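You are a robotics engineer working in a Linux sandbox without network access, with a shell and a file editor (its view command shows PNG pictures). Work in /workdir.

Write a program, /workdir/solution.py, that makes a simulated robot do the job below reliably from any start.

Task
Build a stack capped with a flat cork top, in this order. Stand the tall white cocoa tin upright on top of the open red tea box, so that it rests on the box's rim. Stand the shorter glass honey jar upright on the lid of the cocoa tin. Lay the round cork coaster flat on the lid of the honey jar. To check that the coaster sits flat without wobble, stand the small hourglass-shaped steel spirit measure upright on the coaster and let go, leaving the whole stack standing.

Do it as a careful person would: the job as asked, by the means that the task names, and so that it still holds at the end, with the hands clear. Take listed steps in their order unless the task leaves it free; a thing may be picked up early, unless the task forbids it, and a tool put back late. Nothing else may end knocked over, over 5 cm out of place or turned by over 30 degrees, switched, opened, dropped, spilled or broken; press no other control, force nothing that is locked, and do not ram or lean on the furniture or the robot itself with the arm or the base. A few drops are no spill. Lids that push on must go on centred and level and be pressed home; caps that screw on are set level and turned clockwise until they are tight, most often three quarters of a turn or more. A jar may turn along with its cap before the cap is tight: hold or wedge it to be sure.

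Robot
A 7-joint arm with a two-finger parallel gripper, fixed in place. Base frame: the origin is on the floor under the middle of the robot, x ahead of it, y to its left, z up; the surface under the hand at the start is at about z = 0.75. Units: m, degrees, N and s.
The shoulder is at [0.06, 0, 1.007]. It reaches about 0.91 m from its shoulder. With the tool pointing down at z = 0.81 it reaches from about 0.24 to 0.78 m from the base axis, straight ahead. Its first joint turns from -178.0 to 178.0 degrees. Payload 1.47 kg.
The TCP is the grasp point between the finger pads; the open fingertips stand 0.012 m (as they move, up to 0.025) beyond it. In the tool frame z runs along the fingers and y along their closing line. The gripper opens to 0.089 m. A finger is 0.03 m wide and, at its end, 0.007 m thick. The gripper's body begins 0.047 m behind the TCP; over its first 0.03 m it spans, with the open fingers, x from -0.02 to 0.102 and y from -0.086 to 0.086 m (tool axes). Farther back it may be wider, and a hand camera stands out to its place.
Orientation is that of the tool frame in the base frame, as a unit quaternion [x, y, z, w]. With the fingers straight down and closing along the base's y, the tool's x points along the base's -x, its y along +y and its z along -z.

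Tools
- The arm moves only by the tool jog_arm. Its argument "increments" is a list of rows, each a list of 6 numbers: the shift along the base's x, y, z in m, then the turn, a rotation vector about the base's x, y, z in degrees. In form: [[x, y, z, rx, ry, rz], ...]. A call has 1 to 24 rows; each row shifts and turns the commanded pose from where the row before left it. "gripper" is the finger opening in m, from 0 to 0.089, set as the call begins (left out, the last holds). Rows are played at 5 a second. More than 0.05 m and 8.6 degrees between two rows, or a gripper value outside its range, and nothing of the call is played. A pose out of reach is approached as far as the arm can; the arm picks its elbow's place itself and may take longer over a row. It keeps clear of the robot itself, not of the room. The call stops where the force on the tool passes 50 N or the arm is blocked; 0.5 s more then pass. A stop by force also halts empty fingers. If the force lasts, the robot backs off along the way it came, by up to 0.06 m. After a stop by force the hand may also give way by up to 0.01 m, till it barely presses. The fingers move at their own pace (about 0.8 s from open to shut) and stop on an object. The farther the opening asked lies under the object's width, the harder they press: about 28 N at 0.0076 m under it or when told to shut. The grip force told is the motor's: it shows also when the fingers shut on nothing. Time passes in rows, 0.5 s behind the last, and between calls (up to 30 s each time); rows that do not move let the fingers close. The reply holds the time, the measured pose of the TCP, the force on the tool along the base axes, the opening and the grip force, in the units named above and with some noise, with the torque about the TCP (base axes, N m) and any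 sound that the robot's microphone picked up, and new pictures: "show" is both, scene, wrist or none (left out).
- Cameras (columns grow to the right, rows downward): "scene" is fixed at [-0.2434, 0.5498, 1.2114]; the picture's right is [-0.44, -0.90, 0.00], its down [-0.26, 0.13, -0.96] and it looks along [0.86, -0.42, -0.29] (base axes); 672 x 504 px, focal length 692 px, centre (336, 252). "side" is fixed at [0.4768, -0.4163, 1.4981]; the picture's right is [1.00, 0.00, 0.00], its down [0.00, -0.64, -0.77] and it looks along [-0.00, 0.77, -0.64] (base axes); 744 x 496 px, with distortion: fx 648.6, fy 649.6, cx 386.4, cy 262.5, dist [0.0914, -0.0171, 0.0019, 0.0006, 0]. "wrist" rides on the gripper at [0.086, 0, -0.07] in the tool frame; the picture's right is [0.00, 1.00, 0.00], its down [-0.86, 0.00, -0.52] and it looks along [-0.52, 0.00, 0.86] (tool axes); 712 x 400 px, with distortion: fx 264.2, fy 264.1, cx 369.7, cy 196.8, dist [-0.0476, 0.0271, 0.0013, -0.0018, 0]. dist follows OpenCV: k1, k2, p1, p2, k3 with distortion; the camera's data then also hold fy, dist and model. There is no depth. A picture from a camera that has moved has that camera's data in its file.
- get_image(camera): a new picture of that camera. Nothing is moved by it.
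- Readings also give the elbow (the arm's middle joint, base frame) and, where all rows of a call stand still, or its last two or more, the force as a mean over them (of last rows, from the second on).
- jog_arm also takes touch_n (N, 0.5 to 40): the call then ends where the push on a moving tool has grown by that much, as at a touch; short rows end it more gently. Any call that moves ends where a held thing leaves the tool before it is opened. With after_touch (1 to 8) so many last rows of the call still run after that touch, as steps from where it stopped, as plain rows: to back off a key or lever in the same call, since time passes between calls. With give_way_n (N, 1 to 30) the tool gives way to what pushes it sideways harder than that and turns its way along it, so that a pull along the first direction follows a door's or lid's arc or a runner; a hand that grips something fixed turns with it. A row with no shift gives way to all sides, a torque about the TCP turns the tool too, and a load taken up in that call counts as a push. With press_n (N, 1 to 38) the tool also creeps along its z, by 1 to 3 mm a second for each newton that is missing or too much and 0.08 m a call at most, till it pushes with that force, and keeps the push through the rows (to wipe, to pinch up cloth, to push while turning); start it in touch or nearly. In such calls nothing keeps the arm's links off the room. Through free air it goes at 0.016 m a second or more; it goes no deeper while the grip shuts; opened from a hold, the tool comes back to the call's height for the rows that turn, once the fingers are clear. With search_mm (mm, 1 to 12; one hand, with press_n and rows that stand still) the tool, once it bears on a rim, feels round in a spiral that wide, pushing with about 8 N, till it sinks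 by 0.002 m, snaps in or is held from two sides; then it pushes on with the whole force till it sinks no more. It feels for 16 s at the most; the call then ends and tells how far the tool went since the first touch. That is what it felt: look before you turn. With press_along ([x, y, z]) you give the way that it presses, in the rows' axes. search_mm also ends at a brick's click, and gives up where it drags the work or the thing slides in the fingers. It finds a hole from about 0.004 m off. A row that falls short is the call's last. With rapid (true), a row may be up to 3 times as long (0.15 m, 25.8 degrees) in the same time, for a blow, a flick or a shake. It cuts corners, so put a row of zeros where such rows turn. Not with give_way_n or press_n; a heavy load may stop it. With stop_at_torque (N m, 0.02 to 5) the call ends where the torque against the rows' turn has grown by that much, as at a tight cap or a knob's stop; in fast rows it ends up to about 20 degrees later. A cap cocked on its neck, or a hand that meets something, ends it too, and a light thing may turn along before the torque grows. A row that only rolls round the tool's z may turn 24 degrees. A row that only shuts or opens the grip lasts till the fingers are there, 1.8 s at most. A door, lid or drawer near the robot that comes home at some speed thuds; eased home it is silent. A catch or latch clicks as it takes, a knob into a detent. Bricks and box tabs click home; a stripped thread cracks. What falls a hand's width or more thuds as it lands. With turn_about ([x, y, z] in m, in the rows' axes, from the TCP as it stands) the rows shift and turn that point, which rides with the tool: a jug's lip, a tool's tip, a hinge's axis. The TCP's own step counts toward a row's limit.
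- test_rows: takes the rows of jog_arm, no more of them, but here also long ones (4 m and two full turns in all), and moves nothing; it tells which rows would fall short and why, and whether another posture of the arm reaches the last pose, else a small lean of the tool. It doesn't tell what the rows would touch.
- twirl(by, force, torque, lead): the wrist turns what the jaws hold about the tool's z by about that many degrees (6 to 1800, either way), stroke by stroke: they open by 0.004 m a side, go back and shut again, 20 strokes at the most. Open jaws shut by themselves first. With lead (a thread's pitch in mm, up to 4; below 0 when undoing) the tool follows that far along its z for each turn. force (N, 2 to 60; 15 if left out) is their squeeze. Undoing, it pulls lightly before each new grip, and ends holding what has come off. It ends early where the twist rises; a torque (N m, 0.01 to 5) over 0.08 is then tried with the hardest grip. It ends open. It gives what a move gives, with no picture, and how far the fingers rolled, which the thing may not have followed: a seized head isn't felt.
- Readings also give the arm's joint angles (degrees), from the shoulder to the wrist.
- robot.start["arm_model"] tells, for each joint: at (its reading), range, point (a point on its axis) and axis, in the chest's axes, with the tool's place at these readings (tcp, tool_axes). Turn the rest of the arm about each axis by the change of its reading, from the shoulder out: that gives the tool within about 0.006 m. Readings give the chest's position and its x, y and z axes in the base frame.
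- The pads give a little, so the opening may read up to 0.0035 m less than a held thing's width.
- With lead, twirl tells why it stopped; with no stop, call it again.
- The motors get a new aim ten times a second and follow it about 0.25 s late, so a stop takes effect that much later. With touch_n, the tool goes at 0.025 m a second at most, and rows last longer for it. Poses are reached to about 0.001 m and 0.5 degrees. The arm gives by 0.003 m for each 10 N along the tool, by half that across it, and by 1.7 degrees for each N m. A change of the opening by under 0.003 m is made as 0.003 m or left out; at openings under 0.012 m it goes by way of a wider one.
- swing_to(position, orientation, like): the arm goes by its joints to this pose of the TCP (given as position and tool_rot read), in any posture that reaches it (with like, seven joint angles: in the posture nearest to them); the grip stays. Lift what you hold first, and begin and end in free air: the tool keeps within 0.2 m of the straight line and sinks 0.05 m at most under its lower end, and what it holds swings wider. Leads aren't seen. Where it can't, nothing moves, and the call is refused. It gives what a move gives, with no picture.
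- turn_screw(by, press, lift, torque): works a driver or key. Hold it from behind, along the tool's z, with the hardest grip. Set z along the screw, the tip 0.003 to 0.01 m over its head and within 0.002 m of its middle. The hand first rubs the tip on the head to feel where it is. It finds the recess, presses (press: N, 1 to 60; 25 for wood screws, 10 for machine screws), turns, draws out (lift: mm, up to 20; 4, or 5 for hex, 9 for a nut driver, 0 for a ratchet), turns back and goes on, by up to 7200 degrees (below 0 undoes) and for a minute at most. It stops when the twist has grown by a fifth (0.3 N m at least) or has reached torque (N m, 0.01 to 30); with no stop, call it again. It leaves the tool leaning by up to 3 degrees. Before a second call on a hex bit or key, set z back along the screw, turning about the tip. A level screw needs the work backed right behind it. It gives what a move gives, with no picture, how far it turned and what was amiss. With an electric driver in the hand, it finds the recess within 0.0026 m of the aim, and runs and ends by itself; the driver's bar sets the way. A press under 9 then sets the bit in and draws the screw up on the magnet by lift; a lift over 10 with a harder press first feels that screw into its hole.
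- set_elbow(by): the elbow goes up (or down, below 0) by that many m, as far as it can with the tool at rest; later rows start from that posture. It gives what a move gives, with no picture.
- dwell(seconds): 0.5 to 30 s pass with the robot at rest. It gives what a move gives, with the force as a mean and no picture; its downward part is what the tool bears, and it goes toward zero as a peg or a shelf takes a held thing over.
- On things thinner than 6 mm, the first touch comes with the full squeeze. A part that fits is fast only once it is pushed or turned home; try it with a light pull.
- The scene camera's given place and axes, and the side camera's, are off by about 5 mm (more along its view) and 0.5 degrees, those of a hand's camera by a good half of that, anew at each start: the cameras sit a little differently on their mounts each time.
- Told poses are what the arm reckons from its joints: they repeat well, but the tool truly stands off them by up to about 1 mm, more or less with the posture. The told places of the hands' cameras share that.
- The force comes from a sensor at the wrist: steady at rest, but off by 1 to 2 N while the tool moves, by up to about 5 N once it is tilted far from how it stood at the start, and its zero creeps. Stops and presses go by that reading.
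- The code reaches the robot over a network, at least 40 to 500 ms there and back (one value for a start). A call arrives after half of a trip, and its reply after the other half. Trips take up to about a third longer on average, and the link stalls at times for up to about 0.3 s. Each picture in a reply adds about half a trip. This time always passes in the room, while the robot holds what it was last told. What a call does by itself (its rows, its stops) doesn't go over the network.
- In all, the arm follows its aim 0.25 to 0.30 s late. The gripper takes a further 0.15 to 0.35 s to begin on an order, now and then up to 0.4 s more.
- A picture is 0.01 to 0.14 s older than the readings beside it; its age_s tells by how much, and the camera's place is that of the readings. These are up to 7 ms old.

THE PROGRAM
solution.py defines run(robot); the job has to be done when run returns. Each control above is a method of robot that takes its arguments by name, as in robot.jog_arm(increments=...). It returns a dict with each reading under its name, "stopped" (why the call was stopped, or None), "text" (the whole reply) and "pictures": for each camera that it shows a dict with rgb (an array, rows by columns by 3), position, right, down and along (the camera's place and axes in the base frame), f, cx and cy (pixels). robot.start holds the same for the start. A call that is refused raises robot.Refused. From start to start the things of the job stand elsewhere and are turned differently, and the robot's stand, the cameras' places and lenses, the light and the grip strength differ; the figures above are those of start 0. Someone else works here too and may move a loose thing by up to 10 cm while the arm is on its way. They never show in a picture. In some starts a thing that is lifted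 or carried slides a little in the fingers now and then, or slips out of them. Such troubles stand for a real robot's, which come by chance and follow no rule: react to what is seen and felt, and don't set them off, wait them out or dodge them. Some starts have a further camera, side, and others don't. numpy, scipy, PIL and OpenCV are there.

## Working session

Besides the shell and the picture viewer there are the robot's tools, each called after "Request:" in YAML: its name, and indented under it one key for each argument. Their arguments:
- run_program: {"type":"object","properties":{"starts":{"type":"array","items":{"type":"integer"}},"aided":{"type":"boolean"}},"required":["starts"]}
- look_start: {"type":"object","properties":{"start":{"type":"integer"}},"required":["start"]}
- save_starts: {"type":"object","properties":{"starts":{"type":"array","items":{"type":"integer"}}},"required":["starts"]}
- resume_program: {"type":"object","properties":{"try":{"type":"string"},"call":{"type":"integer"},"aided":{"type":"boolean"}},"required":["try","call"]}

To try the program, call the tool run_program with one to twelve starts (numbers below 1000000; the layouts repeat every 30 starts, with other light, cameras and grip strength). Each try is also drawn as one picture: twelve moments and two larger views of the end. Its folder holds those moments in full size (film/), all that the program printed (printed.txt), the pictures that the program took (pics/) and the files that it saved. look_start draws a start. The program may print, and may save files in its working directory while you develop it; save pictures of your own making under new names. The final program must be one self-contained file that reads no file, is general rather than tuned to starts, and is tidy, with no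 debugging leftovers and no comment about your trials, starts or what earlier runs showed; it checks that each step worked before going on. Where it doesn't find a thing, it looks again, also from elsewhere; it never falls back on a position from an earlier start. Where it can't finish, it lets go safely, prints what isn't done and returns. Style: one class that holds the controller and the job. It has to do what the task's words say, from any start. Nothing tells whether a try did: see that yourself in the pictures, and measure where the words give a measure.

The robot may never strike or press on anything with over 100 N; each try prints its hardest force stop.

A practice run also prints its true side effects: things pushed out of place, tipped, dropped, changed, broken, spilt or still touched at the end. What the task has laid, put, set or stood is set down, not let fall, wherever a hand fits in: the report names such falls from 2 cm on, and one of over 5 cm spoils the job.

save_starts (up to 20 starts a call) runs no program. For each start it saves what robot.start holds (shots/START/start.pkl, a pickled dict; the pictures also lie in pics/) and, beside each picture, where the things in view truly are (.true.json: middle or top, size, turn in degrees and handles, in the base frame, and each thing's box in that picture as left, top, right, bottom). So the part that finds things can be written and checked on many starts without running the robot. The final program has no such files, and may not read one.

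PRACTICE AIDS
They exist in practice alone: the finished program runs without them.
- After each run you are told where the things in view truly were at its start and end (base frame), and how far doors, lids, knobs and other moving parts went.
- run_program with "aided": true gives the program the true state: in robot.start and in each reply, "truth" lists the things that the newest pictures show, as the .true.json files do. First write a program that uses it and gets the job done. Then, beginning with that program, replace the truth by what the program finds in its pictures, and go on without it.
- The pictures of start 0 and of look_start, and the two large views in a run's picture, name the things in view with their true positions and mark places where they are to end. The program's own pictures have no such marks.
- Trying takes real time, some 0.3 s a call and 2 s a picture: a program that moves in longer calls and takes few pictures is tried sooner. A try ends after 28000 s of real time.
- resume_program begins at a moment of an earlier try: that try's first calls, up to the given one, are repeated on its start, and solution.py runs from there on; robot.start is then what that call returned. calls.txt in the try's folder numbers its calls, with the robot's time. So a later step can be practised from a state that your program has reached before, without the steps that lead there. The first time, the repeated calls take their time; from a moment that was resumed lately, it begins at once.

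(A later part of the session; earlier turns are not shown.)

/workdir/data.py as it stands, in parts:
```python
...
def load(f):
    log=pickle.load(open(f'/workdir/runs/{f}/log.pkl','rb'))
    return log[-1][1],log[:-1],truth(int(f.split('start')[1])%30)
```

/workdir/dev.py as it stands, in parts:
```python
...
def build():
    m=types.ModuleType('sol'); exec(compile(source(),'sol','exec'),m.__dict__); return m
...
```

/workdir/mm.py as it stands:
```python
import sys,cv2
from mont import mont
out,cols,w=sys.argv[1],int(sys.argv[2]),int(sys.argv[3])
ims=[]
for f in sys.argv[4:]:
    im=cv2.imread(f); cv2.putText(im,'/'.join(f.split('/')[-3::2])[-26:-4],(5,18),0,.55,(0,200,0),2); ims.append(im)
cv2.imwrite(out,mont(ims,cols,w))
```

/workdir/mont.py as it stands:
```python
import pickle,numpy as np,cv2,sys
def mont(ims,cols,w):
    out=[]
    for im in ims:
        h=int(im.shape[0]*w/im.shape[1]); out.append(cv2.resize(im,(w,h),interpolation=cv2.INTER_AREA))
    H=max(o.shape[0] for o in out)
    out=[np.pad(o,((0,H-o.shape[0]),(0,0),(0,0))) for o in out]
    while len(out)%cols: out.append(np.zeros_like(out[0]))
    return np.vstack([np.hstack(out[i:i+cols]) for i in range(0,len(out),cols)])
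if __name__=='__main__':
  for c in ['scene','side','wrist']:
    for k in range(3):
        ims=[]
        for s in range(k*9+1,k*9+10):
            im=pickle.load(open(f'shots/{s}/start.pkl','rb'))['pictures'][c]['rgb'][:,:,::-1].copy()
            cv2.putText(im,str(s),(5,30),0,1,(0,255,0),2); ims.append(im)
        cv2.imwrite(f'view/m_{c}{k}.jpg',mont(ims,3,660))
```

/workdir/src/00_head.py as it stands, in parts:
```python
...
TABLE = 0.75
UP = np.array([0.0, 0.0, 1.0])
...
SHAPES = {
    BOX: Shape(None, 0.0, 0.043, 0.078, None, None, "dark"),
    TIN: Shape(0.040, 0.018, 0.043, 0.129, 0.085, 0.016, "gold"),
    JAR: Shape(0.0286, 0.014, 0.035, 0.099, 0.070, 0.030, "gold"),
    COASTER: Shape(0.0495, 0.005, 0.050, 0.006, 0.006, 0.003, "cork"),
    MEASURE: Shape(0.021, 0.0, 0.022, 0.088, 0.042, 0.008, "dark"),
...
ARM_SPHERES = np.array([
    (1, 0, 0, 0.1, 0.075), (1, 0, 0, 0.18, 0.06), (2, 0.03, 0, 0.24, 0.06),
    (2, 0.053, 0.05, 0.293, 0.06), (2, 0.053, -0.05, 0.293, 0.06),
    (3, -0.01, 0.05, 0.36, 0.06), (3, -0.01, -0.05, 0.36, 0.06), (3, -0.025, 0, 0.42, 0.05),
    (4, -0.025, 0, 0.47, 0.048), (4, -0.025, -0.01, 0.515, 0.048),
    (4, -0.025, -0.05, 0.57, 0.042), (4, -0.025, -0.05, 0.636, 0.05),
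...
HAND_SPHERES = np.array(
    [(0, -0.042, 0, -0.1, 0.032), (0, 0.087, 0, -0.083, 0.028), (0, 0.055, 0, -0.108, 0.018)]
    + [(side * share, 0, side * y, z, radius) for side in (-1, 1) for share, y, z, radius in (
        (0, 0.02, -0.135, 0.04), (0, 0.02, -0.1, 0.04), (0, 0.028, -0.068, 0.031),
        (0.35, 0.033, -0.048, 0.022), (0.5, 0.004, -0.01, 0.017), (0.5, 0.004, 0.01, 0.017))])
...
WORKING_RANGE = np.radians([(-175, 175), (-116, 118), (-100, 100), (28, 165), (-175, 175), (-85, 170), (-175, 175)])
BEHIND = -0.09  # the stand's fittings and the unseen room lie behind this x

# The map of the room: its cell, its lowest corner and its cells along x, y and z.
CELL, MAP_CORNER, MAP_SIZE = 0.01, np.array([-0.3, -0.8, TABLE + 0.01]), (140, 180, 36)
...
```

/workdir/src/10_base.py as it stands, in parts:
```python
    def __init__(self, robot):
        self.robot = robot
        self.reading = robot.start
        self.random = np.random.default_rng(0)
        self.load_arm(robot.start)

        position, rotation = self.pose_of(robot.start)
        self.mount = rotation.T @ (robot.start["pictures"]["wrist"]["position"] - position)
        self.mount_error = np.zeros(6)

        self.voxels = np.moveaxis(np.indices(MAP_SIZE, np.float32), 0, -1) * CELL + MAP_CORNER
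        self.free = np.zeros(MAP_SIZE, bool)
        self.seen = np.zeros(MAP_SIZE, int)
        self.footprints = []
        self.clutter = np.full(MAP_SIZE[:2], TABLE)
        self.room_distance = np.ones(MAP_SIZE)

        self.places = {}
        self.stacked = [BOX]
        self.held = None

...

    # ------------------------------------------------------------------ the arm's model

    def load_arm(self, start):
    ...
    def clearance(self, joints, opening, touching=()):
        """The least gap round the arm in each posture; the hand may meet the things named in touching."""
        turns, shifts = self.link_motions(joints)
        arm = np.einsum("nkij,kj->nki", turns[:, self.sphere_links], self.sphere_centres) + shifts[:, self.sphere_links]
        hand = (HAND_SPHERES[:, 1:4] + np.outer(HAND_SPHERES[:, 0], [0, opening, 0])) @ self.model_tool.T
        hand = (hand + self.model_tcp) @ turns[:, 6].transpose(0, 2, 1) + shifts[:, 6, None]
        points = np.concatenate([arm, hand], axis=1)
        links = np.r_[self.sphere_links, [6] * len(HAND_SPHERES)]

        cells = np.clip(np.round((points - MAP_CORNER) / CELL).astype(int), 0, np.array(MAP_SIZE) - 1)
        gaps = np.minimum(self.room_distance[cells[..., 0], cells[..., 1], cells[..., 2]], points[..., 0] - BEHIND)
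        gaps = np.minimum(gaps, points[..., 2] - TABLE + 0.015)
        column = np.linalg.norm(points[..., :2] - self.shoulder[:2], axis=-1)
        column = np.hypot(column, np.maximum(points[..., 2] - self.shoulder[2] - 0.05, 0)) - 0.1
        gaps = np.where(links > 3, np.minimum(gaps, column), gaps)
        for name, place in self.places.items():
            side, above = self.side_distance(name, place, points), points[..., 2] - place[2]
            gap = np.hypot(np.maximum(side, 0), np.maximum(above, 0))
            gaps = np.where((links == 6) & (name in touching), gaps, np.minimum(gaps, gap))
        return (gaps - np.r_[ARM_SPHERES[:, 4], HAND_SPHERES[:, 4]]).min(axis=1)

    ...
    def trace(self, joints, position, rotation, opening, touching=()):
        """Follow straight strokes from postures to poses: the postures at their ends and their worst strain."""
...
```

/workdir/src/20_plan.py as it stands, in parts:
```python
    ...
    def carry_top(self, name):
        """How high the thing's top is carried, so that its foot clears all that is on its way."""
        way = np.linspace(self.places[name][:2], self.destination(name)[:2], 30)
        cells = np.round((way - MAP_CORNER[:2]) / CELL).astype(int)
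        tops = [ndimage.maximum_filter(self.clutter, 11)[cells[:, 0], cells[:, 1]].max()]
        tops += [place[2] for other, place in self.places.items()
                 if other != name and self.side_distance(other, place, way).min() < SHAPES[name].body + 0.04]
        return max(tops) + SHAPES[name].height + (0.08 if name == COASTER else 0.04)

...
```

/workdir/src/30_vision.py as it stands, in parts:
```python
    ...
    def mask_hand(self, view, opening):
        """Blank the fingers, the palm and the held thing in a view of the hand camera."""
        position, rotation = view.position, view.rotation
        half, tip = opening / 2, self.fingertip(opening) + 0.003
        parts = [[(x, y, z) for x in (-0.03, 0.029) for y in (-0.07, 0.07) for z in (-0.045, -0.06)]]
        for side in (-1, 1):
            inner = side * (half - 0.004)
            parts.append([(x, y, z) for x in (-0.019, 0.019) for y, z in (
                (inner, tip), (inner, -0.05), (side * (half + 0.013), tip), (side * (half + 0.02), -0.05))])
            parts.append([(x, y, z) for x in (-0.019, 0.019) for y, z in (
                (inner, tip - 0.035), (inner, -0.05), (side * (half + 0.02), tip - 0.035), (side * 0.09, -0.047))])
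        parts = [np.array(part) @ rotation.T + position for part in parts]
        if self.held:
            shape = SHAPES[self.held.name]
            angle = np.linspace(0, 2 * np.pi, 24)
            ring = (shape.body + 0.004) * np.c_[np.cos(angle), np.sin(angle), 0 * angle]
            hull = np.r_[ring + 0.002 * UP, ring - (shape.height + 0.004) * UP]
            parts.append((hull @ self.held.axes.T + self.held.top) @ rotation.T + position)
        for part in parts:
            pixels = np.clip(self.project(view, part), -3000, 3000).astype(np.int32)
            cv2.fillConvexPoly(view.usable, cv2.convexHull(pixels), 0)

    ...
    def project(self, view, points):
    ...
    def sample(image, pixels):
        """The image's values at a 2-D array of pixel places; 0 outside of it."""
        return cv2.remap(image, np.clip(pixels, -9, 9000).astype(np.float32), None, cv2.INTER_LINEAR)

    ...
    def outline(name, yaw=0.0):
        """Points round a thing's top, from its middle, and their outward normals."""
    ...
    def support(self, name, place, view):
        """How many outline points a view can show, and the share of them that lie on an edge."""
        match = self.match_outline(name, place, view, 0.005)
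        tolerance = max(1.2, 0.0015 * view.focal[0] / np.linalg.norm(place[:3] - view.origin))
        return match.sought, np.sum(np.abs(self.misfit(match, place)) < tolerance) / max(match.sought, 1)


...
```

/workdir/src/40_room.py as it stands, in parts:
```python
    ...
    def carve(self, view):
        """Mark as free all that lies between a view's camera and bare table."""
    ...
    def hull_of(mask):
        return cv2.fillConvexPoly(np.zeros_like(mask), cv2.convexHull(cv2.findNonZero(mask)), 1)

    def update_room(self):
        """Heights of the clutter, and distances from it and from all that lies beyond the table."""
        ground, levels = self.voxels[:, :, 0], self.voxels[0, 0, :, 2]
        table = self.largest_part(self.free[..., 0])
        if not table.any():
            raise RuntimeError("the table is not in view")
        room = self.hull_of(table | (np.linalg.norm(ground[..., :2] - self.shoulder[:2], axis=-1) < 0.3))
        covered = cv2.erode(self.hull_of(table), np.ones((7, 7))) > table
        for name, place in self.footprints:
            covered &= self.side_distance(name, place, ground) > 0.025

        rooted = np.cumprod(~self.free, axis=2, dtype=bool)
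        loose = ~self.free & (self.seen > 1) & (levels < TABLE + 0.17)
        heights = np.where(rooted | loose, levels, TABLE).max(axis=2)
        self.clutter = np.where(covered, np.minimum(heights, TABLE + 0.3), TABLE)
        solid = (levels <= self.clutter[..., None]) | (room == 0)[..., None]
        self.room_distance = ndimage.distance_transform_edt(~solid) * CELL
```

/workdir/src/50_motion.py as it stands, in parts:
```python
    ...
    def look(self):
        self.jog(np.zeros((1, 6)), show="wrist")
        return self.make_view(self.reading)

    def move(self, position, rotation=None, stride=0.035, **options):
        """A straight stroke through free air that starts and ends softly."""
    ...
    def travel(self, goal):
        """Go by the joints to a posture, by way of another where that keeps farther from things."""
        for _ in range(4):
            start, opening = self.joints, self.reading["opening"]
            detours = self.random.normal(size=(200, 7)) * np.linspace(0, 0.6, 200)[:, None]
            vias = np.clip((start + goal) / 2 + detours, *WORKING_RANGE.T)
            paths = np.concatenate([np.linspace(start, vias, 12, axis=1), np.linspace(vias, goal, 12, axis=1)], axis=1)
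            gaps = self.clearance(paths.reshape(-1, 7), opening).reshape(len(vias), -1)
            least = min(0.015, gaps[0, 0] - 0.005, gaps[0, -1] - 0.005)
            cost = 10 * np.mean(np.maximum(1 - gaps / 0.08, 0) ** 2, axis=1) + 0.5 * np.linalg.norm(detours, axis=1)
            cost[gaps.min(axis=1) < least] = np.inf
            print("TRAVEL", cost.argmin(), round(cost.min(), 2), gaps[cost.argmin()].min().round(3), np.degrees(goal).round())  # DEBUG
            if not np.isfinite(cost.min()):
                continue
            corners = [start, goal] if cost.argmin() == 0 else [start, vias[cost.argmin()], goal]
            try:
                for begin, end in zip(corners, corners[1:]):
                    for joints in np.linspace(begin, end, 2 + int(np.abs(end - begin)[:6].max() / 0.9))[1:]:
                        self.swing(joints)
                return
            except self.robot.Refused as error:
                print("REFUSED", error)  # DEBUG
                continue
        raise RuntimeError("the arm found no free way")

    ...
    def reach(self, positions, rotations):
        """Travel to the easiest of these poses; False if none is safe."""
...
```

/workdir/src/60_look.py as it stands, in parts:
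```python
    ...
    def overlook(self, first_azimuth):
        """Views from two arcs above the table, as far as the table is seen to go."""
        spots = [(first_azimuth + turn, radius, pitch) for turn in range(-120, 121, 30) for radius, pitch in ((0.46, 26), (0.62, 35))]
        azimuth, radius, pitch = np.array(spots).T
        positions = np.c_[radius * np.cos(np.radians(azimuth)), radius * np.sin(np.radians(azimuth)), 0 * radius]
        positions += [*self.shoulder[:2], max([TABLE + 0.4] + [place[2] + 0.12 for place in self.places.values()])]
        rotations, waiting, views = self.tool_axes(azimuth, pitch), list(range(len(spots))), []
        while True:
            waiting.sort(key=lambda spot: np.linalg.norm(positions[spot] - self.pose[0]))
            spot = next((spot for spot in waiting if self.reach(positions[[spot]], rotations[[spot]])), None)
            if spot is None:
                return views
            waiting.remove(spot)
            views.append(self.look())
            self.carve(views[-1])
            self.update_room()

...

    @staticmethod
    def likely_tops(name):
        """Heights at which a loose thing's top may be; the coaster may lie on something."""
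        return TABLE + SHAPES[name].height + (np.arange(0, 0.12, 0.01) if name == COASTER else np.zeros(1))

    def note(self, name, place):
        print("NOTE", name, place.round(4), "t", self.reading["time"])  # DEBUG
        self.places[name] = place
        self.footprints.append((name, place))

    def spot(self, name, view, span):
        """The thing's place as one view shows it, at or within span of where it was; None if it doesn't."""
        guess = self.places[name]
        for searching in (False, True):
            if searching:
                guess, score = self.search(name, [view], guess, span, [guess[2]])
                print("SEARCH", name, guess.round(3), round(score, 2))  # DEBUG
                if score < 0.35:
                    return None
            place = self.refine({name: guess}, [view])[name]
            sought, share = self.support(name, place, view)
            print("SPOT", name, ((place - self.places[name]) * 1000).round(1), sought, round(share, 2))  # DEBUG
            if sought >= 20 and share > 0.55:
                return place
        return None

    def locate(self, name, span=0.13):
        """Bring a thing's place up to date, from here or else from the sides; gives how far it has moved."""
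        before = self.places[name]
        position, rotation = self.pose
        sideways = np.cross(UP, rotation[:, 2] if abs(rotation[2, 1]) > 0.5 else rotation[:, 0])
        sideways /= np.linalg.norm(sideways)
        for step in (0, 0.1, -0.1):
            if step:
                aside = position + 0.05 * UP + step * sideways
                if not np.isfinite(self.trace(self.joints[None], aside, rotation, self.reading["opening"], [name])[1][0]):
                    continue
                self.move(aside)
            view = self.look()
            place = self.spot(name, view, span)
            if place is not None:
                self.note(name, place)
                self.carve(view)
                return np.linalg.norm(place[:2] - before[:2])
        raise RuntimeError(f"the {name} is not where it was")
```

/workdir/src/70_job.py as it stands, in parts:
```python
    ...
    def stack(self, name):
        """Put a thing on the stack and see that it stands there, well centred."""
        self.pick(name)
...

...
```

Request:
run_program:
  starts: [2]

```text
start 2: the program ran to its end; ended at 194 s after 92 calls; force stops 0; side effects: none; picture: runs/009_start2/film.png
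truly, at the start (base frame, m): cocoa tin middle [0.475, 0.174, 0.813], turned 144.0 degrees; tea box middle [0.342, 0.204, 0.789], turned 30.0 degrees; honey jar middle [0.528, 0.279, 0.798], turned 96.0 degrees; lid middle [0.475, 0.174, 0.87], turned 144.0 degrees; coaster middle [0.481, 0.438, 0.815], turned -45.0 degrees; lid middle [0.528, 0.279, 0.842], turned 96.0 degrees; spirit measure middle [0.155, 0.482, 0.794], turned 14.0 degrees; paper straw middle [0.136, 0.745, 0.858], turned -39.0 degrees; paper straw middle [0.081, 0.76, 0.858], turned -170.0 degrees; paper straw middle [0.142, 0.756, 0.858], turned -5.0 degrees; paper straw middle [0.082, 0.769, 0.858], turned 179.0 degrees; paper straw middle [0.143, 0.766, 0.858], turned 8.0 degrees; mug middle [0.265, 0.612, 0.797], turned 155.0 degrees; paper straw middle [0.141, 0.775, 0.858], turned 19.0 degrees; tall glass middle [0.205, 0.7, 0.825], turned -45.0 degrees; paper straw middle [0.136, 0.783, 0.858], turned 31.0 degrees
truly, at the end (base frame, m): cocoa tin middle [0.475, 0.174, 0.813], turned 144.0 degrees; tea box middle [0.342, 0.204, 0.789], turned 30.0 degrees; honey jar middle [0.528, 0.279, 0.798], turned 96.0 degrees; lid middle [0.475, 0.174, 0.87], turned 144.0 degrees; coaster middle [0.481, 0.438, 0.815], turned -45.0 degrees; lid middle [0.528, 0.279, 0.842], turned 96.0 degrees; spirit measure middle [0.155, 0.482, 0.794], turned 14.0 degrees; bar spoon middle [0.767, 0.046, 0.754], turned 133.0 degrees; blue ice cream ball middle [0.766, 0.172, 0.779], turned 35.0 degrees; green ice cream ball middle [0.756, 0.207, 0.779], turned -5.0 degrees; blue ice cream ball middle [0.77, 0.192, 0.767], turned 155.0 degrees; green ice cream ball middle [0.786, 0.173, 0.767], turned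 -165.0 degrees; green ice cream ball middle [0.774, 0.215, 0.767], turned 115.0 degrees; green ice cream ball middle [0.782, 0.234, 0.779], turned -45.0 degrees; small bowl middle [0.792, 0.198, 0.773], turned -45.0 degrees; green ice cream ball middle [0.792, 0.198, 0.767], turned -45.0 degrees
truly, parts that move: dial turns from 0 (shut) to 355 (open) degrees: 0 at the start, 0 to 0 on the way, 0 at the end; syrup pump slides from 0 (shut) to 13 (open) mm: -0 at the start, -0 to -0 on the way, -0 at the end
-139] F [-0.1, 0.2, -0.3] T [0.05, 0.03, -0.02] o 0.0889  
  #79 jog_a 19 {'touch_n': 3} t 164.6 [0.4758, 0.1726, 0.8616] [  -2   22    5  114   43   77 -141] F [0.0, 0.1, -0.1] T [0.04, 0.03, -0.01] o 0.0889  
  #80 jog_a 4 {'gripper': 0.0} t 166.3 [0.4761, 0.1719, 0.8621] [  -2   22    5  115   43   77 -141] F [0.1, 0.2, 0.1] T [0.03, 0.01, -0.01] o 0.0851  
  #81 jog_a 1 {'show': 'wrist'} t 167.1 [0.4761, 0.1719, 0.8621] [  -2   22    5  115   43   77 -141] F [0.0, 0.1, 0.1] T [0.03, 0.01, -0.02] o 0.0851  
  #82 jog_a 11 {} t 170.0 [0.4762, 0.1716, 1.0118] [  -4   10    5  106   42   93 -128] F [-0.1, 0.3, -2.5] T [0.02, 0.02, -0.02] o 0.0851  
  #83 jog_a 7 {} t 172.1 [0.3404, 0.2048, 1.011] [  -1  -16    7  134   46   89 -128] F [-0.2, 0.1, -2.5] T [0.04, 0.02, -0.02] o 0.0851  
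  #84 jog_a 1 {'show': 'wrist'} t 172.8 [0.3409, 0.2046, 1.0111] [  -1  -15    7  134   46   89 -128] F [-0.1, 0.1, -2.6] T [0.05, 0.03, -0.02] o 0.0851  
SPOT tea box [0. 0. 0. 0.] 0 0.0
SEARCH tea box [0.211 0.221 0.829 2.618] 0.14
  #85 jog_a 6 {} t 174.8 [0.4275, 0.2549, 1.0612] [   2    0   10  112   47   90 -118] F [-0.1, 0.4, -2.5] T [0.01, 0.01, -0.01] o 0.0851  
  #86 jog_a 1 {'show': 'wrist'} t 175.5 [0.4273, 0.2546, 1.0612] [   2    0   10  112   47   90 -118] F [-0.3, 0.2, -2.4] T [0.01, 0.0, -0.03] o 0.0851  
SPOT tea box [0. 0. 0. 0.] 0 0.0
SEARCH tea box [0.211 0.225 0.829 2.356] 0.29
Setback: the tea box is not where it was.
  #87 jog_a 6 {} t 177.6 [0.4753, 0.1718, 1.0613] [  -4    8    4  101   42   98 -124] F [-0.2, 0.1, -2.3] T [0.02, 0.0, -0.03] o 0.0851  
  #88 jog_a 18 {'touch_n': 3} t 181.8 [0.475, 0.1721, 0.991] [  -4   11    5  108   42   90 -130] F [-0.3, 0.0, -2.4] T [0.03, 0.01, -0.04] o 0.0851  
  #89 jog_a 18 {'touch_n': 3} t 186.0 [0.4754, 0.1722, 0.921] [  -3   16    5  113   42   83 -136] F [-0.1, 0.2, -2.5] T [0.04, 0.02, -0.01] o 0.0851  
  #90 jog_a 17 {'touch_n': 3} t 190.0 [0.4751, 0.1726, 0.862] [  -3   22    6  115   43   76 -140] F [-0.2, 0.3, -2.4] T [0.01, 0.01, -0.02] o 0.0851 stopped in row 17: the force on the tool changed by as much as was asked; the commanded pose now lies on the row's line, as far along as the tool got 
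  #91 jog_a 4 {'gripper': 0.089} t 191.7 [0.4751, 0.1725, 0.8621] [  -3   22    6  115   43   76 -140] F [-0.2, 0.3, -0.2] T [0.03, 0.01, -0.02] o 0.0889  
  #92 jog_a 8 {} t 193.9 [0.51, 0.1118, 0.9194] [  -8   23    3  103   38   89 -138] F [-0.1, 0.4, -0.2] T [0.02, 0.03, 0.0] o 0.0889  
Not done: cocoa tin
```

```bash
cd /workdir && cut -c1-200 runs/009_start2/printed.txt | head -90; ls runs/009_start2/pics/*wrist.png | wc -l; python3 mm.py view/a.jpg 3 660 $(ls runs/009_start2/pics/*wrist.png | sed -n 2,16p)
```

```text
  #1 jog_a 4 {'gripper': 0.089} t 1.4 [0.079, 0.4561, 1.1295] [ 87  -3   1  94   0  89 -92] F [0.0, -0.1, -0.1] T [0.01, 0.0, 0.0] o 0.0889  
TRAVEL 62 0.91 0.042 [ 97. -23.  -8. 119.  -5.  58.   3.]
  #2 swing 0 {} t 3.9 [0.3222, 0.2561, 1.0671] [ 84 -15 -42 111   5  93 -51] F [-0.2, 0.2, -0.1] T [-0.03, -0.03, 0.02] o 0.0889  
  #3 swing 0 {} t 6.5 [0.0792, 0.4595, 1.15] [ 98 -23  -8 119  -5  58   3] F [0.2, 0.2, -0.1] T [-0.01, 0.05, 0.0] o 0.0889  
  #4 jog_a 1 {'show': 'wrist'} t 7.2 [0.0791, 0.4595, 1.1499] [ 98 -23  -8 119  -5  58   3] F [0.1, 0.2, -0.1] T [-0.01, 0.04, 0.0] o 0.0889  
TRAVEL 144 2.33 0.023 [93.  2. -5. 98.  0. 44. -0.]
  #5 swing 0 {} t 9.3 [0.1609, 0.2023, 1.6477] [ 95 -40  -7  69 -13  67   5] F [-0.2, 0.3, -0.2] T [0.06, 0.03, -0.05] o 0.0889  
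  #6 swing 0 {} t 10.9 [0.0867, 0.6191, 1.1504] [90  2 -3 99  1 44 -1] F [0.1, -0.1, -0.1] T [0.04, 0.04, 0.0] o 0.0889  
  #7 jog_a 1 {'show': 'wrist'} t 11.7 [0.0866, 0.6192, 1.1501] [90  2 -3 99  1 44 -1] F [-0.1, 0.0, -0.1] T [0.02, 0.02, -0.02] o 0.0889  
TRAVEL 110 3.61 0.008 [ 58. -23.   0. 119.   0.  58.   0.]
  #8 swing 0 {} t 14.1 [0.1223, 0.4389, 1.0888] [ 90 -20  -2 123 -15  62  19] F [-0.1, 0.0, -0.2] T [0.0, 0.0, -0.01] o 0.0889  
  #9 swing 0 {} t 15.5 [0.3064, 0.3886, 1.1507] [ 58 -23   0 119   0  58   0] F [-0.1, -0.1, 0.1] T [0.0, 0.03, -0.02] o 0.0889  
  #10 jog_a 1 {'show': 'wrist'} t 16.3 [0.306, 0.3886, 1.1502] [ 58 -23   0 119   0  58   0] F [0.0, 0.1, -0.2] T [-0.01, 0.03, -0.02] o 0.0889  
TRAVEL 63 4.3 0.012 [ 74.   3. -17.  98.   1.  44.  -1.]
  #11 swing 0 {} t 17.9 [0.0161, 0.5685, 1.134] [ 82  -3  11 104   6  52  -2] F [-0.2, 0.2, -0.4] T [0.02, 0.02, -0.01] o 0.0889  
  #12 swing 0 {} t 19.9 [0.3911, 0.5254, 1.1495] [61  3 -3 98  0 44  0] F [0.0, 0.1, -0.3] T [0.01, 0.02, -0.01] o 0.0889  
  #13 jog_a 1 {'show': 'wrist'} t 21.4 [0.3924, 0.5238, 1.1498] [60  2 -3 99  0 44  0] F [0.1, 0.1, -0.3] T [0.0, 0.04, -0.02] o 0.0889  
TRAVEL 183 5.31 0.008 [ 34. -23.  -5. 119.  -3.  58.   2.]
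  #14 swing 0 {} t 24.2 [0.0008, 0.4414, 1.0431] [104 -21 -10 132  10  50   6] F [0.0, 0.2, -0.2] T [0.01, 0.02, 0.0] o 0.0889  
  #15 swing 0 {} t 25.6 [0.2709, 0.4045, 1.0954] [ 68 -22  -7 125   4  54   4] F [0.4, 0.2, -0.3] T [0.0, 0.06, -0.01] o 0.0889  
  #16 swing 0 {} t 27.9 [0.4674, 0.2138, 1.1495] [ 32 -23  -4 119  -2  58   2] F [0.1, 0.1, -0.2] T [-0.02, 0.01, -0.01] o 0.0889  
  #17 jog_a 1 {'show': 'wrist'} t 29.4 [0.4674, 0.2138, 1.1495] [ 32 -23  -4 119  -2  58   2] F [0.1, 0.2, -0.1] T [-0.03, 0.03, -0.02] o 0.0889  
TRAVEL 111 5.46 0.005 [28.  2. -0. 98. -0. 44.  0.]
  #18 swing 0 {} t 31.2 [0.5613, 0.1019, 1.1396] [ 34 -18 -23 119   4  46  31] F [-0.2, 0.0, -0.4] T [0.0, -0.02, -0.02] o 0.0889  
  #19 swing 0 {} t 33.3 [0.6097, 0.2861, 1.1502] [31  2 -3 98  0 44  0] F [0.0, 0.0, -0.3] T [0.01, 0.01, -0.01] o 0.0889  
  #20 jog_a 1 {'show': 'wrist'} t 34.9 [0.6096, 0.2875, 1.1501] [31  3 -3 98  0 44  0] F [-0.2, -0.1, -0.3] T [0.02, -0.02, -0.02] o 0.0889  
TRAVEL 61 3.74 0.005 [ -2. -23.   0. 119.   0.  58.   0.]
  #21 swing 0 {} t 37.7 [0.5623, -0.2006, 1.141] [-18  -7 -10 107  20  56   0] F [-0.1, 0.0, -0.3] T [-0.01, -0.03, -0.01] o 0.0889  
  #22 swing 0 {} t 39.6 [0.52, -0.0203, 1.1498] [ -3 -23   0 119   0  58   0] F [-0.2, 0.2, -0.2] T [-0.05, -0.04, -0.02] o 0.0889  
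  #23 jog_a 1 {'show': 'wrist'} t 41.2 [0.52, -0.0193, 1.1497] [ -3 -23   0 119   0  58   0] F [-0.2, 0.1, -0.2] T [-0.03, -0.04, -0.01] o 0.0889  
TRAVEL 86 0.99 0.021 [-2.  2. -0. 98. -0. 44.  0.]
  #24 swing 0 {} t 43.7 [0.6604, -0.1511, 1.185] [-8  6 -7 87  1 57 -4] F [-0.4, 0.1, -0.6] T [-0.03, -0.08, 0.0] o 0.0889  
  #25 swing 0 {} t 44.7 [0.6789, -0.0237, 1.1502] [-1  2 -1 98  0 44  0] F [-0.1, 0.7, -0.8] T [-0.07, -0.08, -0.03] o 0.0889  
  #26 jog_a 1 {'show': 'wrist'} t 46.2 [0.6801, -0.0251, 1.1506] [-1  3 -1 98  0 44  0] F [-0.2, -0.1, -0.3] T [-0.01, -0.05, 0.01] o 0.0889  
TRAVEL 55 1.1 0.008 [-32. -23.   0. 119.   0.  58.   0.]
  #27 swing 0 {} t 47.6 [0.6979, 0.0219, 1.0975] [-5  9  9 96 -8 45 -3] F [-0.2, 0.2, -0.5] T [-0.04, -0.06, -0.01] o 0.0889  
  #28 swing 0 {} t 49.1 [0.4481, -0.2463, 1.15] [-32 -23  -1 119   0  58   1] F [-0.2, -0.1, -0.3] T [-0.01, -0.05, 0.02] o 0.0889  
  #29 jog_a 1 {'show': 'wrist'} t 50.0 [0.4483, -0.2462, 1.1496] [-32 -23  -1 119  -1  58   0] F [0.0, 0.1, -0.4] T [-0.04, -0.03, -0.01] o 0.0889  
SURVEY 9 {'tea box': ([0.344, 0.208, 0.828, 0.524], 0.58), 'cocoa tin': ([0.476, 0.175, 0.879, 0.0], 0.89), 'honey jar': ([0.527, 0.283, 0.849, 0.0], 0.82), 'coaster': ([0.479, 0.442, 0.816, 0.0], 0.8
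FINGERS [np.float64(0.04559999999999994), np.float64(0.04519999999999994)] [-0.00203746  0.0007392  -0.00111325 -0.00197717  0.00476009  0.00117861]
NOTE tea box [0.3406 0.2049 0.8293 0.5174] t 50.0
NOTE cocoa tin [0.4751 0.1748 0.8776 0.0975] t 50.0
NOTE honey jar [ 0.5274  0.2793  0.8484 -0.0704] t 50.0
NOTE coaster [ 0.4806  0.4392  0.8176 -0.0475] t 50.0
NOTE spirit measure [0.1543 0.4819 0.8382 0.0038] t 50.0
PLAN cocoa tin cost 3.36 3.17 120 50 0 [  -1.   22.    4.  115.   43.   76. -140.]
  #30 jog_a 4 {'gripper': 0.089} t 60.8 [0.4483, -0.2462, 1.1496] [-32 -23  -1 119  -1  58   0] F [-0.3, 0.0, -0.3] T [-0.03, -0.07, 0.0] o 0.0889  
TRAVEL 22 1.09 0.008 [  -6.   18.    2.  103.   39.   92. -135.]
  #31 swing 0 {} t 63.1 [0.5291, -0.0281, 1.0169] [-12   1   0 108  19  76 -68] F [-0.1, 0.0, -0.2] T [0.02, 0.01, -0.01] o 0.0889  
  #32 swing 0 {} t 65.2 [0.5038, 0.1249, 0.9593] [  -8   18    4  103   38   92 -134] F [-0.2, 0.1, -0.2] T [0.04, 0.02, -0.02] o 0.0889  
  #33 jog_a 1 {'show': 'wrist'} t 66.0 [0.504, 0.1248, 0.9596] [  -8   18    4  103   38   92 -134] F [-0.2, 0.1, -0.2] T [0.04, 0.02, -0.01] o 0.0889  
SPOT cocoa tin [ 0.6 -1.2  0.9  2.5] 64 0.98
NOTE cocoa tin [0.4757 0.1735 0.8785 0.1   ] t 66.0
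  #34 jog_a 4 {} t 67.7 [0.5039, 0.1245, 0.9103] [  -8   22    4  105   38   86 -138] F [-0.1, 0.1, 0.0] T [0.02, 0.02, -0.01] o 0.0889  
  #35 jog_a 1 {'show': 'wrist'} t 68.4 [0.5041, 0.1243, 0.9108] [  -8   22    4  105   38   86 -138] F [-0.1, 0.1, -0.2] T [0.05, 0.03, -0.01] o 0.0889  
SPOT cocoa tin [-0.1 -0.1  0.   9.5] 64 0.86
NOTE cocoa tin [0.4756 0.1734 0.8785 0.1095] t 68.4
  #36 jog_a 2 {} t 69.7 [0.5041, 0.1233, 0.9109] [  -8   22    4  105   38   87 -138] F [-0.3, 0.1, -0.3] T [0.05, 0.02, -0.03] o 0.0889  
  #37 jog_a 19 {'touch_n': 3} t 74.1 [0.4758, 0.1729, 0.863] [  -4   22    7  115   42   76 -140] F [0.0, 0.1, -0.5] T [0.06, 0.05, 0.0] o 0.0889  
  #38 jog_a 4 {'gripper': 0.0} t 75.8 [0.4761, 0.1724, 0.8634] [  -4   22    7  115   42   76 -140] F [0.1, 0.0, -0.1] T [0.06, 0.03, -0.01] o 0.0851  
  #39 jog_a 1 {'show': 'wrist'} t 76.6 [0.4761, 0.1724, 0.8634] [  -4   22    7  115   42   76 -140] F [0.1, -0.1, -0.3] T [0.08, 0.03, -0.02] o 0.0851  
  #40 jog_a 11 {} t 79.5 [0.4758, 0.1728, 1.014] [  -6   10    7  106   41   93 -128] F [-0.2, 0.2, -2.7] T [0.06, 0.02, -0.02] o 0.0851  
  #41 jog_a 7 {} t 81.5 [0.3412, 0.2038, 1.0137] [  -4  -16    9  134   46   90 -128] F [0.0, 0.1, -2.7] T [0.07, 0.04, 0.0] o 0.0851  
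  #42 jog_a 1 {'show': 'wrist'} t 82.3 [0.3412, 0.204, 1.0141] [  -4  -16    9  134   46   90 -128] F [0.1, 0.1, -2.7] T [0.06, 0.05, 0.01] o 0.0851  
SPOT tea box [0. 0. 0. 0.] 0 0.0
SEARCH tea box [0.211 0.219 0.829 2.618] 0.14
  #43 jog_a 6 {} t 85.0 [0.4277, 0.2529, 1.0641] [  -1    0   12  111   46   90 -118] F [-0.2, 0.0, -2.6] T [0.06, 0.02, -0.03] o 0.0851  
  #44 jog_a 1 {'show': 'wrist'} t 86.5 [0.4276, 0.2543, 1.0645] [  -1    0   12  111   47   90 -118] F [-0.1, 0.0, -2.6] T [0.07, 0.03, -0.02] o 0.0851  
SPOT tea box [0. 0. 0. 0.] 0 0.0
SEARCH tea box [0.211 0.231 0.829 2.443] 0.29
Setback: the tea box is not where it was.
  #45 jog_a 6 {} t 88.5 [0.4766, 0.1719, 1.0642] [  -6    8    7  100   42   99 -123] F [-0.1, 0.3, -2.7] T [0.04, 0.04, 0.0] o 0.0851  
  #46 jog_a 18 {'touch_n': 3} t 92.6 [0.4761, 0.1724, 0.9914] [  -6   11    7  108   41   90 -130] F [0.0, 0.1, -2.5] T [0.03, 0.03, 0.0] o 0.0851  
  #47 jog_a 18 {'touch_n': 3} t 96.8 [0.4764, 0.1716, 0.9198] [  -5   16    7  112   41   82 -135] F [-0.1, 0.2, -2.5] T [0.04, 0.03, 0.0] o 0.0851  
  #48 jog_a 17 {'touch_n': 3} t 100.6 [0.4761, 0.1726, 0.8637] [  -5   22    8  114   42   76 -140] F [-0.1, 0.1, -2.6] T [0.05, 0.02, -0.02] o 0.0851 stopped in row 16: the force on the tool changed 
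  #49 jog_a 4 {'gripper': 0.089} t 102.3 [0.476, 0.172, 0.8637] [  -5   22    8  114   42   76 -140] F [-0.1, 0.0, -0.3] T [0.06, 0.03, -0.02] o 0.0889  
  #50 jog_a 8 {} t 104.4 [0.5118, 0.1121, 0.9214] [ -10   23    5  102   37   89 -137] F [-0.2, 0.1, -0.2] T [0.05, 0.01, -0.02] o 0.0889  
PLAN cocoa tin cost 2.94 2.70 105 50 0 [  -1.   15.    3.  125.   53.   67. -137.]
  #51 jog_a 4 {'gripper': 0.089} t 107.2 [0.5116, 0.1125, 0.9212] [ -10   23    5  102   37   89 -137] F [-0.2, 0.1, -0.2] T [0.04, 0.01, -0.03] o 0.0889  
TRAVEL 79 0.47 0.034 [  -6.    8.   -1.  117.   46.   82. -130.]
  #52 swing 0 {} t 109.3 [0.559, 0.123, 1.1311] [ -12    1    5  102   52   83 -138] F [-0.2, -0.1, -0.3] T [0.07, 0.02, -0.04] o 0.0889  
  #53 swing 0 {} t 110.5 [0.4908, 0.1178, 0.9588] [ -12    8    5  117   45   82 -129] F [-0.1, 0.0, -0.1] T [0.04, 0.03, -0.03] o 0.0889  
  #54 jog_a 1 {'show': 'wrist'} t 112.1 [0.4906, 0.1177, 0.9611] [ -12    8    5  117   45   82 -129] F [-0.1, 0.0, -0.3] T [0.07, 0.04, -0.02] o 0.0889  
SPOT cocoa tin [-0.5 -0.6  0.4  0.5] 64 1.0
NOTE cocoa tin [0.4751 0.1729 0.8789 0.11  ] t 112.1
  #55 jog_a 4 {} t 113.7 [0.4894, 0.1176, 0.9105] [  -6   12   -1  120   47   77 -135] F [0.0, 0.2, -0.1] T [0.04, 0.06, -0.02] o 0.0889  
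  #56 jog_a 1 {'show': 'wrist'} t 114.5 [0.4894, 0.1175, 0.9109] [  -6   12   -1  120   47   77 -135] F [0.1, 0.1, -0.2] T [0.05, 0.05, 0.0] o 0.0889  
SPOT cocoa tin [ 0.  -0.4 -0.   5.2] 64 0.86
NOTE cocoa tin [0.4751 0.1725 0.8789 0.1152] t 114.5
  #57 jog_a 2 {} t 115.7 [0.4906, 0.1173, 0.9112] [  -6   13   -1  119   47   78 -135] F [-0.6, 0.0, -0.4] T [0.06, 0.0, -0.08] o 0.0889  
25
```

View /workdir/view/a.jpg

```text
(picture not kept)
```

```bash
cd /workdir && python3 - <<'E'
def sub(p,*pairs):
    s=open(p).read()
    for a,b in pairs:
        assert s.count(a)==1,(p,a,s.count(a)); s=s.replace(a,b)
    open(p,'w').write(s)
sub('src/00_head.py',("BEHIND = -0.09  # the stand's fittings and the unseen room lie behind this x\n","MAST = (-0.115, 0.175, 0.02)  # x, y and radius of the mast on the robot's stand\n"))
sub('src/10_base.py',
("""        hand = (HAND_SPHERES[:, 1:4] + np.outer(HAND_SPHERES[:, 0], [0, opening, 0])) @ self.model_tool.T
        hand = (hand + self.model_tcp) @ turns[:, 6].transpose(0, 2, 1) + shifts[:, 6, None]
        points = np.concatenate([arm, hand], axis=1)
        links = np.r_[self.sphere_links, [6] * len(HAND_SPHERES)]
""","""        hand = HAND_SPHERES[:, 1:] + np.outer(HAND_SPHERES[:, 0], [0, opening, 0, 0])
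        if self.held:
            hand = np.r_[hand, np.c_[self.held_rims()[-24::2], np.zeros(12)]]
        links, radii = np.r_[self.sphere_links, [6] * len(hand)], np.r_[ARM_SPHERES[:, 4], hand[:, 3]]
        hand = (hand[:, :3] @ self.model_tool.T + self.model_tcp) @ turns[:, 6].transpose(0, 2, 1) + shifts[:, 6, None]
        points = np.concatenate([arm, hand], axis=1)
"""),
("""        gaps = np.minimum(self.room_distance[cells[..., 0], cells[..., 1], cells[..., 2]], points[..., 0] - BEHIND)
        gaps = np.minimum(gaps, points[..., 2] - TABLE + 0.015)
""","""        gaps = np.minimum(self.room_distance[cells[..., 0], cells[..., 1], cells[..., 2]], points[..., 2] - TABLE + 0.015)
        gaps = np.minimum(gaps, np.linalg.norm(points[..., :2] - MAST[:2], axis=-1) - MAST[2])
"""),
("""        for name, place in self.places.items():
            side,""","""        for name, place in self.places.items():
            if self.held and name == self.held.name:
                continue
            side,"""),
("(gaps - np.r_[ARM_SPHERES[:, 4], HAND_SPHERES[:, 4]]).min","(gaps - radii).min"),
("""    # ------------------------------------------------------------------ the arm's model
""",'''    def held_rims(self):
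        """Points round the top and then round the foot of the held thing, in the tool frame."""
        shape, angle = SHAPES[self.held.name], np.linspace(0, 2 * np.pi, 24)
        ring = (shape.body + 0.003) * np.c_[np.cos(angle), np.sin(angle), 0 * angle]
        return np.r_[ring + 0.002 * UP, ring - (shape.height + 0.002) * UP] @ self.held.axes.T + self.held.top

    # ------------------------------------------------------------------ the arm's model
'''),
("        self.seen =","        self.table = np.ones(MAP_SIZE[:2], np.uint8)\n        self.seen ="),
("        cells = np.clip(np.round((points - MAP_CORNER) / CELL).astype(int), 0, np.array(MAP_SIZE) - 1)\n",""),
("self.room_distance[cells[..., 0], cells[..., 1], cells[..., 2]]","self.room_distance[self.cells(points)]"),
("""    def held_rims""",'''    @staticmethod
    def cells(points):
        """The map's indices of points, given with or without their heights."""
        return tuple(np.clip(np.round((values - low) / CELL).astype(int), 0, size - 1)
                     for values, low, size in zip(np.moveaxis(points, -1, 0), MAP_CORNER, MAP_SIZE))

    def held_rims'''))
sub('src/20_plan.py',("""        cells = np.round((way - MAP_CORNER[:2]) / CELL).astype(int)
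        tops = [ndimage.maximum_filter(self.clutter, 11)[cells[:, 0], cells[:, 1]].max()]""","""        tops = [ndimage.maximum_filter(self.clutter, 11)[self.cells(way)].max()]"""))
sub('src/30_vision.py',("""        parts = [np.array(part) @ rotation.T + position for part in parts]
        if self.held:
            shape = SHAPES[self.held.name]
            angle = np.linspace(0, 2 * np.pi, 24)
            ring = (shape.body + 0.004) * np.c_[np.cos(angle), np.sin(angle), 0 * angle]
            hull = np.r_[ring + 0.002 * UP, ring - (shape.height + 0.004) * UP]
            parts.append((hull @ self.held.axes.T + self.held.top) @ rotation.T + position)
        for part in parts:
            pixels = np.clip(self.project(view, part), -3000, 3000).astype(np.int32)
""","""        if self.held:
            parts.append(self.held_rims())
        for part in parts:
            pixels = np.clip(self.project(view, part @ view.rotation.T + view.position), -3000, 3000).astype(np.int32)
"""),("        position, rotation = view.position, view.rotation\n",""))
sub('src/40_room.py',("""        covered = cv2.erode(self.hull_of(table), np.ones((7, 7))) > table""","""        self.table = self.hull_of(table)
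        covered = cv2.erode(self.table, np.ones((7, 7))) > table"""))
sub('src/50_motion.py',("cost = 10 * np.mean(np.maximum(1 - gaps / 0.08, 0) ** 2, axis=1) + 0.5 * np.linalg.norm(detours, axis=1)",
"cost = 10 * np.max(np.maximum(1 - gaps / min(0.05, gaps[0, 0], gaps[0, -1]), 0) ** 2, axis=1)\n            cost += np.linalg.norm(detours, axis=1)"))
sub('src/60_look.py',("for spot in waiting if self.reach(positions[[spot]], rotations[[spot]])), None)","for spot in waiting if self.table[self.cells(positions[spot, :2])]\n                         and self.reach(positions[[spot]], rotations[[spot]])), None)"))
s=open('src/60_look.py').read(); s=s[:s.index("    def locate(")]+'''    def locate(self, name, span=0.13):
        """Bring a thing's place up to date, from here or else from elsewhere; gives how far it has moved."""
        before, stands = self.places[name], []
        while True:
            view = self.look()
            place = self.spot(name, view, span)
            if place is not None:
                self.note(name, place)
                self.carve(view)
                return np.linalg.norm(place[:2] - before[:2])
            stands.append(view.position)
            if len(stands) > 3 or not self.step_aside(name, view, stands):
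                raise RuntimeError(f"the {name} is not where it was")

    def step_aside(self, name, view, stands):
        """Shift the hand, away from where it has stood, till its camera sees round the thing's place."""
        steps = np.linspace(-0.16, 0.16, 9)
        positions = stands[0] + np.stack(np.meshgrid(steps, steps, [0.0, 0.06]), axis=-1).reshape(-1, 3)
        points, normals = self.outline(name, self.places[name][3])
        points = np.r_[points, points + 0.03 * normals] + self.places[name][:3]
        visible = self.sample(view.usable, self.project(view, points - (positions - view.position)[:, None])).mean(axis=1)
        joints = np.tile(self.joints, (len(positions), 1))
        cost = self.trace(joints, positions, view.rotation, self.reading["opening"], [name])[1]
        cost += 15 * (1 - visible) + 10 * np.linalg.norm(positions - stands[0], axis=1)
        cost[np.linalg.norm(positions[:, None] - stands, axis=2).min(axis=1) < 0.07] = np.inf
        if np.isfinite(cost.min()):
            self.move(positions[cost.argmin()])
        return np.isfinite(cost.min())
'''
open('src/60_look.py','w').write(s)
sub('src/60_look.py',("""            sought, share = self.support(name, place, view)
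""","""            sought, share = self.support(name, place, view)
"""))
E
cat > sub.py <<'E'
def sub(p,*pairs):
    p='/workdir/src/'+p; s=open(p).read()
    for a,b in pairs:
        assert s.count(a)==1,(p,a,s.count(a)); s=s.replace(a,b)
    open(p,'w').write(s)
E
cat > maps.py <<'E'
import sys,pickle,cv2,numpy as np,dev
from mont import mont
m=dev.build(); ims=[]
for f in sys.argv[1:]:
    st,log,cl=pickle.load(open(f'runs/{f}/log.pkl','rb'))
    im=cv2.applyColorMap(((cl-.75)/.3*255).astype(np.uint8),cv2.COLORMAP_TURBO); im[cl<=.75]=255
    im=cv2.resize(im,None,fx=4,fy=4,interpolation=0); px=lambda p:(int((p[1]+.805)*400),int((p[0]+.305)*400))
    P=next(l[3]['places'] for l in log if l[3]['places'])
    for n,p in P.items(): cv2.circle(im,px(p),int(m.SHAPES[n].body*400),(0,0,0),1)
    cv2.circle(im,px([.06,0]),8,(0,0,0),-1); ims.append(im[::-1,::-1].copy()[:460])
cv2.imwrite('view/a.jpg',mont(ims,3,660))
E
python3 dev.py
```

```text
(no output)
```

Request:
run_program:
  starts: [2]

```text
start 2: the program ran to its end; ended at 267 s after 130 calls; force stops 0; side effects: none; picture: runs/010_start2/film.png
truly, at the start (base frame, m): cocoa tin middle [0.475, 0.174, 0.813], turned 144.0 degrees; tea box middle [0.342, 0.204, 0.789], turned 30.0 degrees; honey jar middle [0.528, 0.279, 0.798], turned 96.0 degrees; lid middle [0.475, 0.174, 0.87], turned 144.0 degrees; coaster middle [0.481, 0.438, 0.815], turned -45.0 degrees; lid middle [0.528, 0.279, 0.842], turned 96.0 degrees; spirit measure middle [0.155, 0.482, 0.794], turned 14.0 degrees; paper straw middle [0.136, 0.745, 0.858], turned -39.0 degrees; paper straw middle [0.081, 0.76, 0.858], turned -170.0 degrees; paper straw middle [0.142, 0.756, 0.858], turned -5.0 degrees;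 paper straw middle [0.082, 0.769, 0.858], turned 179.0 degrees; paper straw middle [0.143, 0.766, 0.858], turned 8.0 degrees; mug middle [0.265, 0.612, 0.797], turned 155.0 degrees; paper straw middle [0.141, 0.775, 0.858], turned 19.0 degrees; tall glass middle [0.205, 0.7, 0.825], turned -45.0 degrees; paper straw middle [0.136, 0.783, 0.858], turned 31.0 degrees
truly, at the end (base frame, m): cocoa tin middle [0.34, 0.205, 0.891], turned 144.0 degrees; tea box middle [0.342, 0.204, 0.789], turned 30.0 degrees; honey jar middle [0.342, 0.204, 1.005], turned 96.0 degrees; lid middle [0.34, 0.205, 0.948], turned 144.0 degrees; coaster middle [0.341, 0.208, 1.059], turned -105.0 degrees; lid middle [0.342, 0.204, 1.049], turned 96.0 degrees; spirit measure middle [0.34, 0.209, 1.106], turned 14.0 degrees
truly, parts that move: dial turns from 0 (shut) to 355 (open) degrees: 0 at the start, 0 to 0 on the way, 0 at the end; syrup pump slides from 0 (shut) to 13 (open) mm: -0 at the start, -0 to -0 on the way, -0 at the end
 
SPOT spirit measure [ 0.4 -0.7  0.  -2.7] 64 1.0
NOTE spirit measure [ 0.1553  0.4805  0.8387 -0.0002] t 234.1
  #117 jog_a 2 {} t 235.3 [0.1557, 0.481, 0.9058] [ 67   8  13 118  -2  54 -24] F [-0.4, 0.1, -0.2] T [-0.02, -0.05, 0.0] o 0.0889  
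  #118 jog_a 19 {'touch_n': 3} t 239.8 [0.1555, 0.4805, 0.8294] [ 67  15  12 123  -5  43 -23] F [-0.3, 0.1, 0.0] T [-0.01, -0.04, -0.01] o 0.0889  
  #119 jog_a 4 {'gripper': 0.0} t 242.1 [0.1555, 0.4806, 0.8296] [ 67  15  12 123  -5  43 -22] F [-0.4, -0.1, 0.0] T [0.01, -0.05, 0.0] o 0.0433  
  #120 jog_a 1 {'show': 'wrist'} t 242.9 [0.1555, 0.4806, 0.8296] [ 67  15  12 123  -5  43 -22] F [-0.3, -0.1, -0.1] T [0.0, -0.05, -0.01] o 0.0433  
  #121 jog_a 23 {} t 248.1 [0.1547, 0.4809, 1.1818] [ 64   8  17  72  -2 101 -24] F [-0.2, 0.3, -0.8] T [-0.04, -0.02, -0.01] o 0.0433  
  #122 jog_a 15 {} t 251.8 [0.339, 0.2117, 1.182] [ 53 -21 -11 102  -4  99 -63] F [-0.3, 0.3, -0.5] T [-0.05, -0.05, 0.0] o 0.0433  
  #123 jog_a 1 {'show': 'wrist'} t 252.6 [0.3389, 0.2121, 1.1821] [ 53 -21 -11 102  -4  99 -63] F [-0.3, 0.0, -0.6] T [0.0, -0.04, -0.01] o 0.0433  
SPOT coaster [ 1.9 -4.5 -0.   5.5] 44 0.84
NOTE coaster [ 0.3407  0.2078  1.0635 -0.056 ] t 252.6
  #124 jog_a 2 {} t 253.8 [0.3408, 0.2075, 1.1816] [ 53 -21 -12 102  -4  99 -64] F [-0.4, -0.2, -0.6] T [0.02, -0.05, 0.0] o 0.0433  
  #125 jog_a 2 {} t 254.7 [0.3409, 0.2086, 1.1778] [ 53 -21 -12 103  -4  98 -64] F [-0.3, 0.0, -0.5] T [0.0, -0.04, 0.0] o 0.0433  
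  #126 jog_a 14 {'touch_n': 3} t 258.1 [0.3409, 0.2088, 1.1569] [ 52 -23 -12 107  -5  95 -64] F [-0.4, -0.1, -0.4] T [0.0, -0.05, -0.01] o 0.0433  
  #127 jog_a 14 {'touch_n': 3} t 261.4 [0.3412, 0.2084, 1.1418] [ 52 -24 -11 110  -5  92 -64] F [-0.5, 0.2, 0.5] T [-0.03, -0.09, 0.0] o 0.0433 stopped in row 13: the force on the tool changed by as much as was asked; the commanded pose now lies on the row's line, as far along as the tool got 
TOUCH -0.0007 [-0.5, 0.2, 0.5]
  #128 jog_a 4 {'gripper': 0.089} t 263.5 [0.3411, 0.2085, 1.1418] [ 52 -24 -11 110  -5  92 -64] F [-0.5, 0.0, -0.1] T [-0.01, -0.07, 0.0] o 0.0885  
  #129 jog_a 8 {} t 265.7 [0.3409, 0.2083, 1.2313] [ 52 -16 -11  89  -4 107 -65] F [-0.5, 0.1, -0.5] T [-0.01, -0.08, -0.02] o 0.0885  
  #130 jog_a 1 {'show': 'wrist'} t 266.5 [0.3409, 0.2085, 1.2314] [ 52 -16 -11  89  -4 107 -65] F [-0.3, 0.0, -0.4] T [0.0, -0.04, 0.0] o 0.0885  
SPOT spirit measure [  -0.2    1.4   -0.  -193.3] 64 1.0
NOTE spirit measure [ 0.3406  0.2092  1.1515 -0.2493] t 266.5
```

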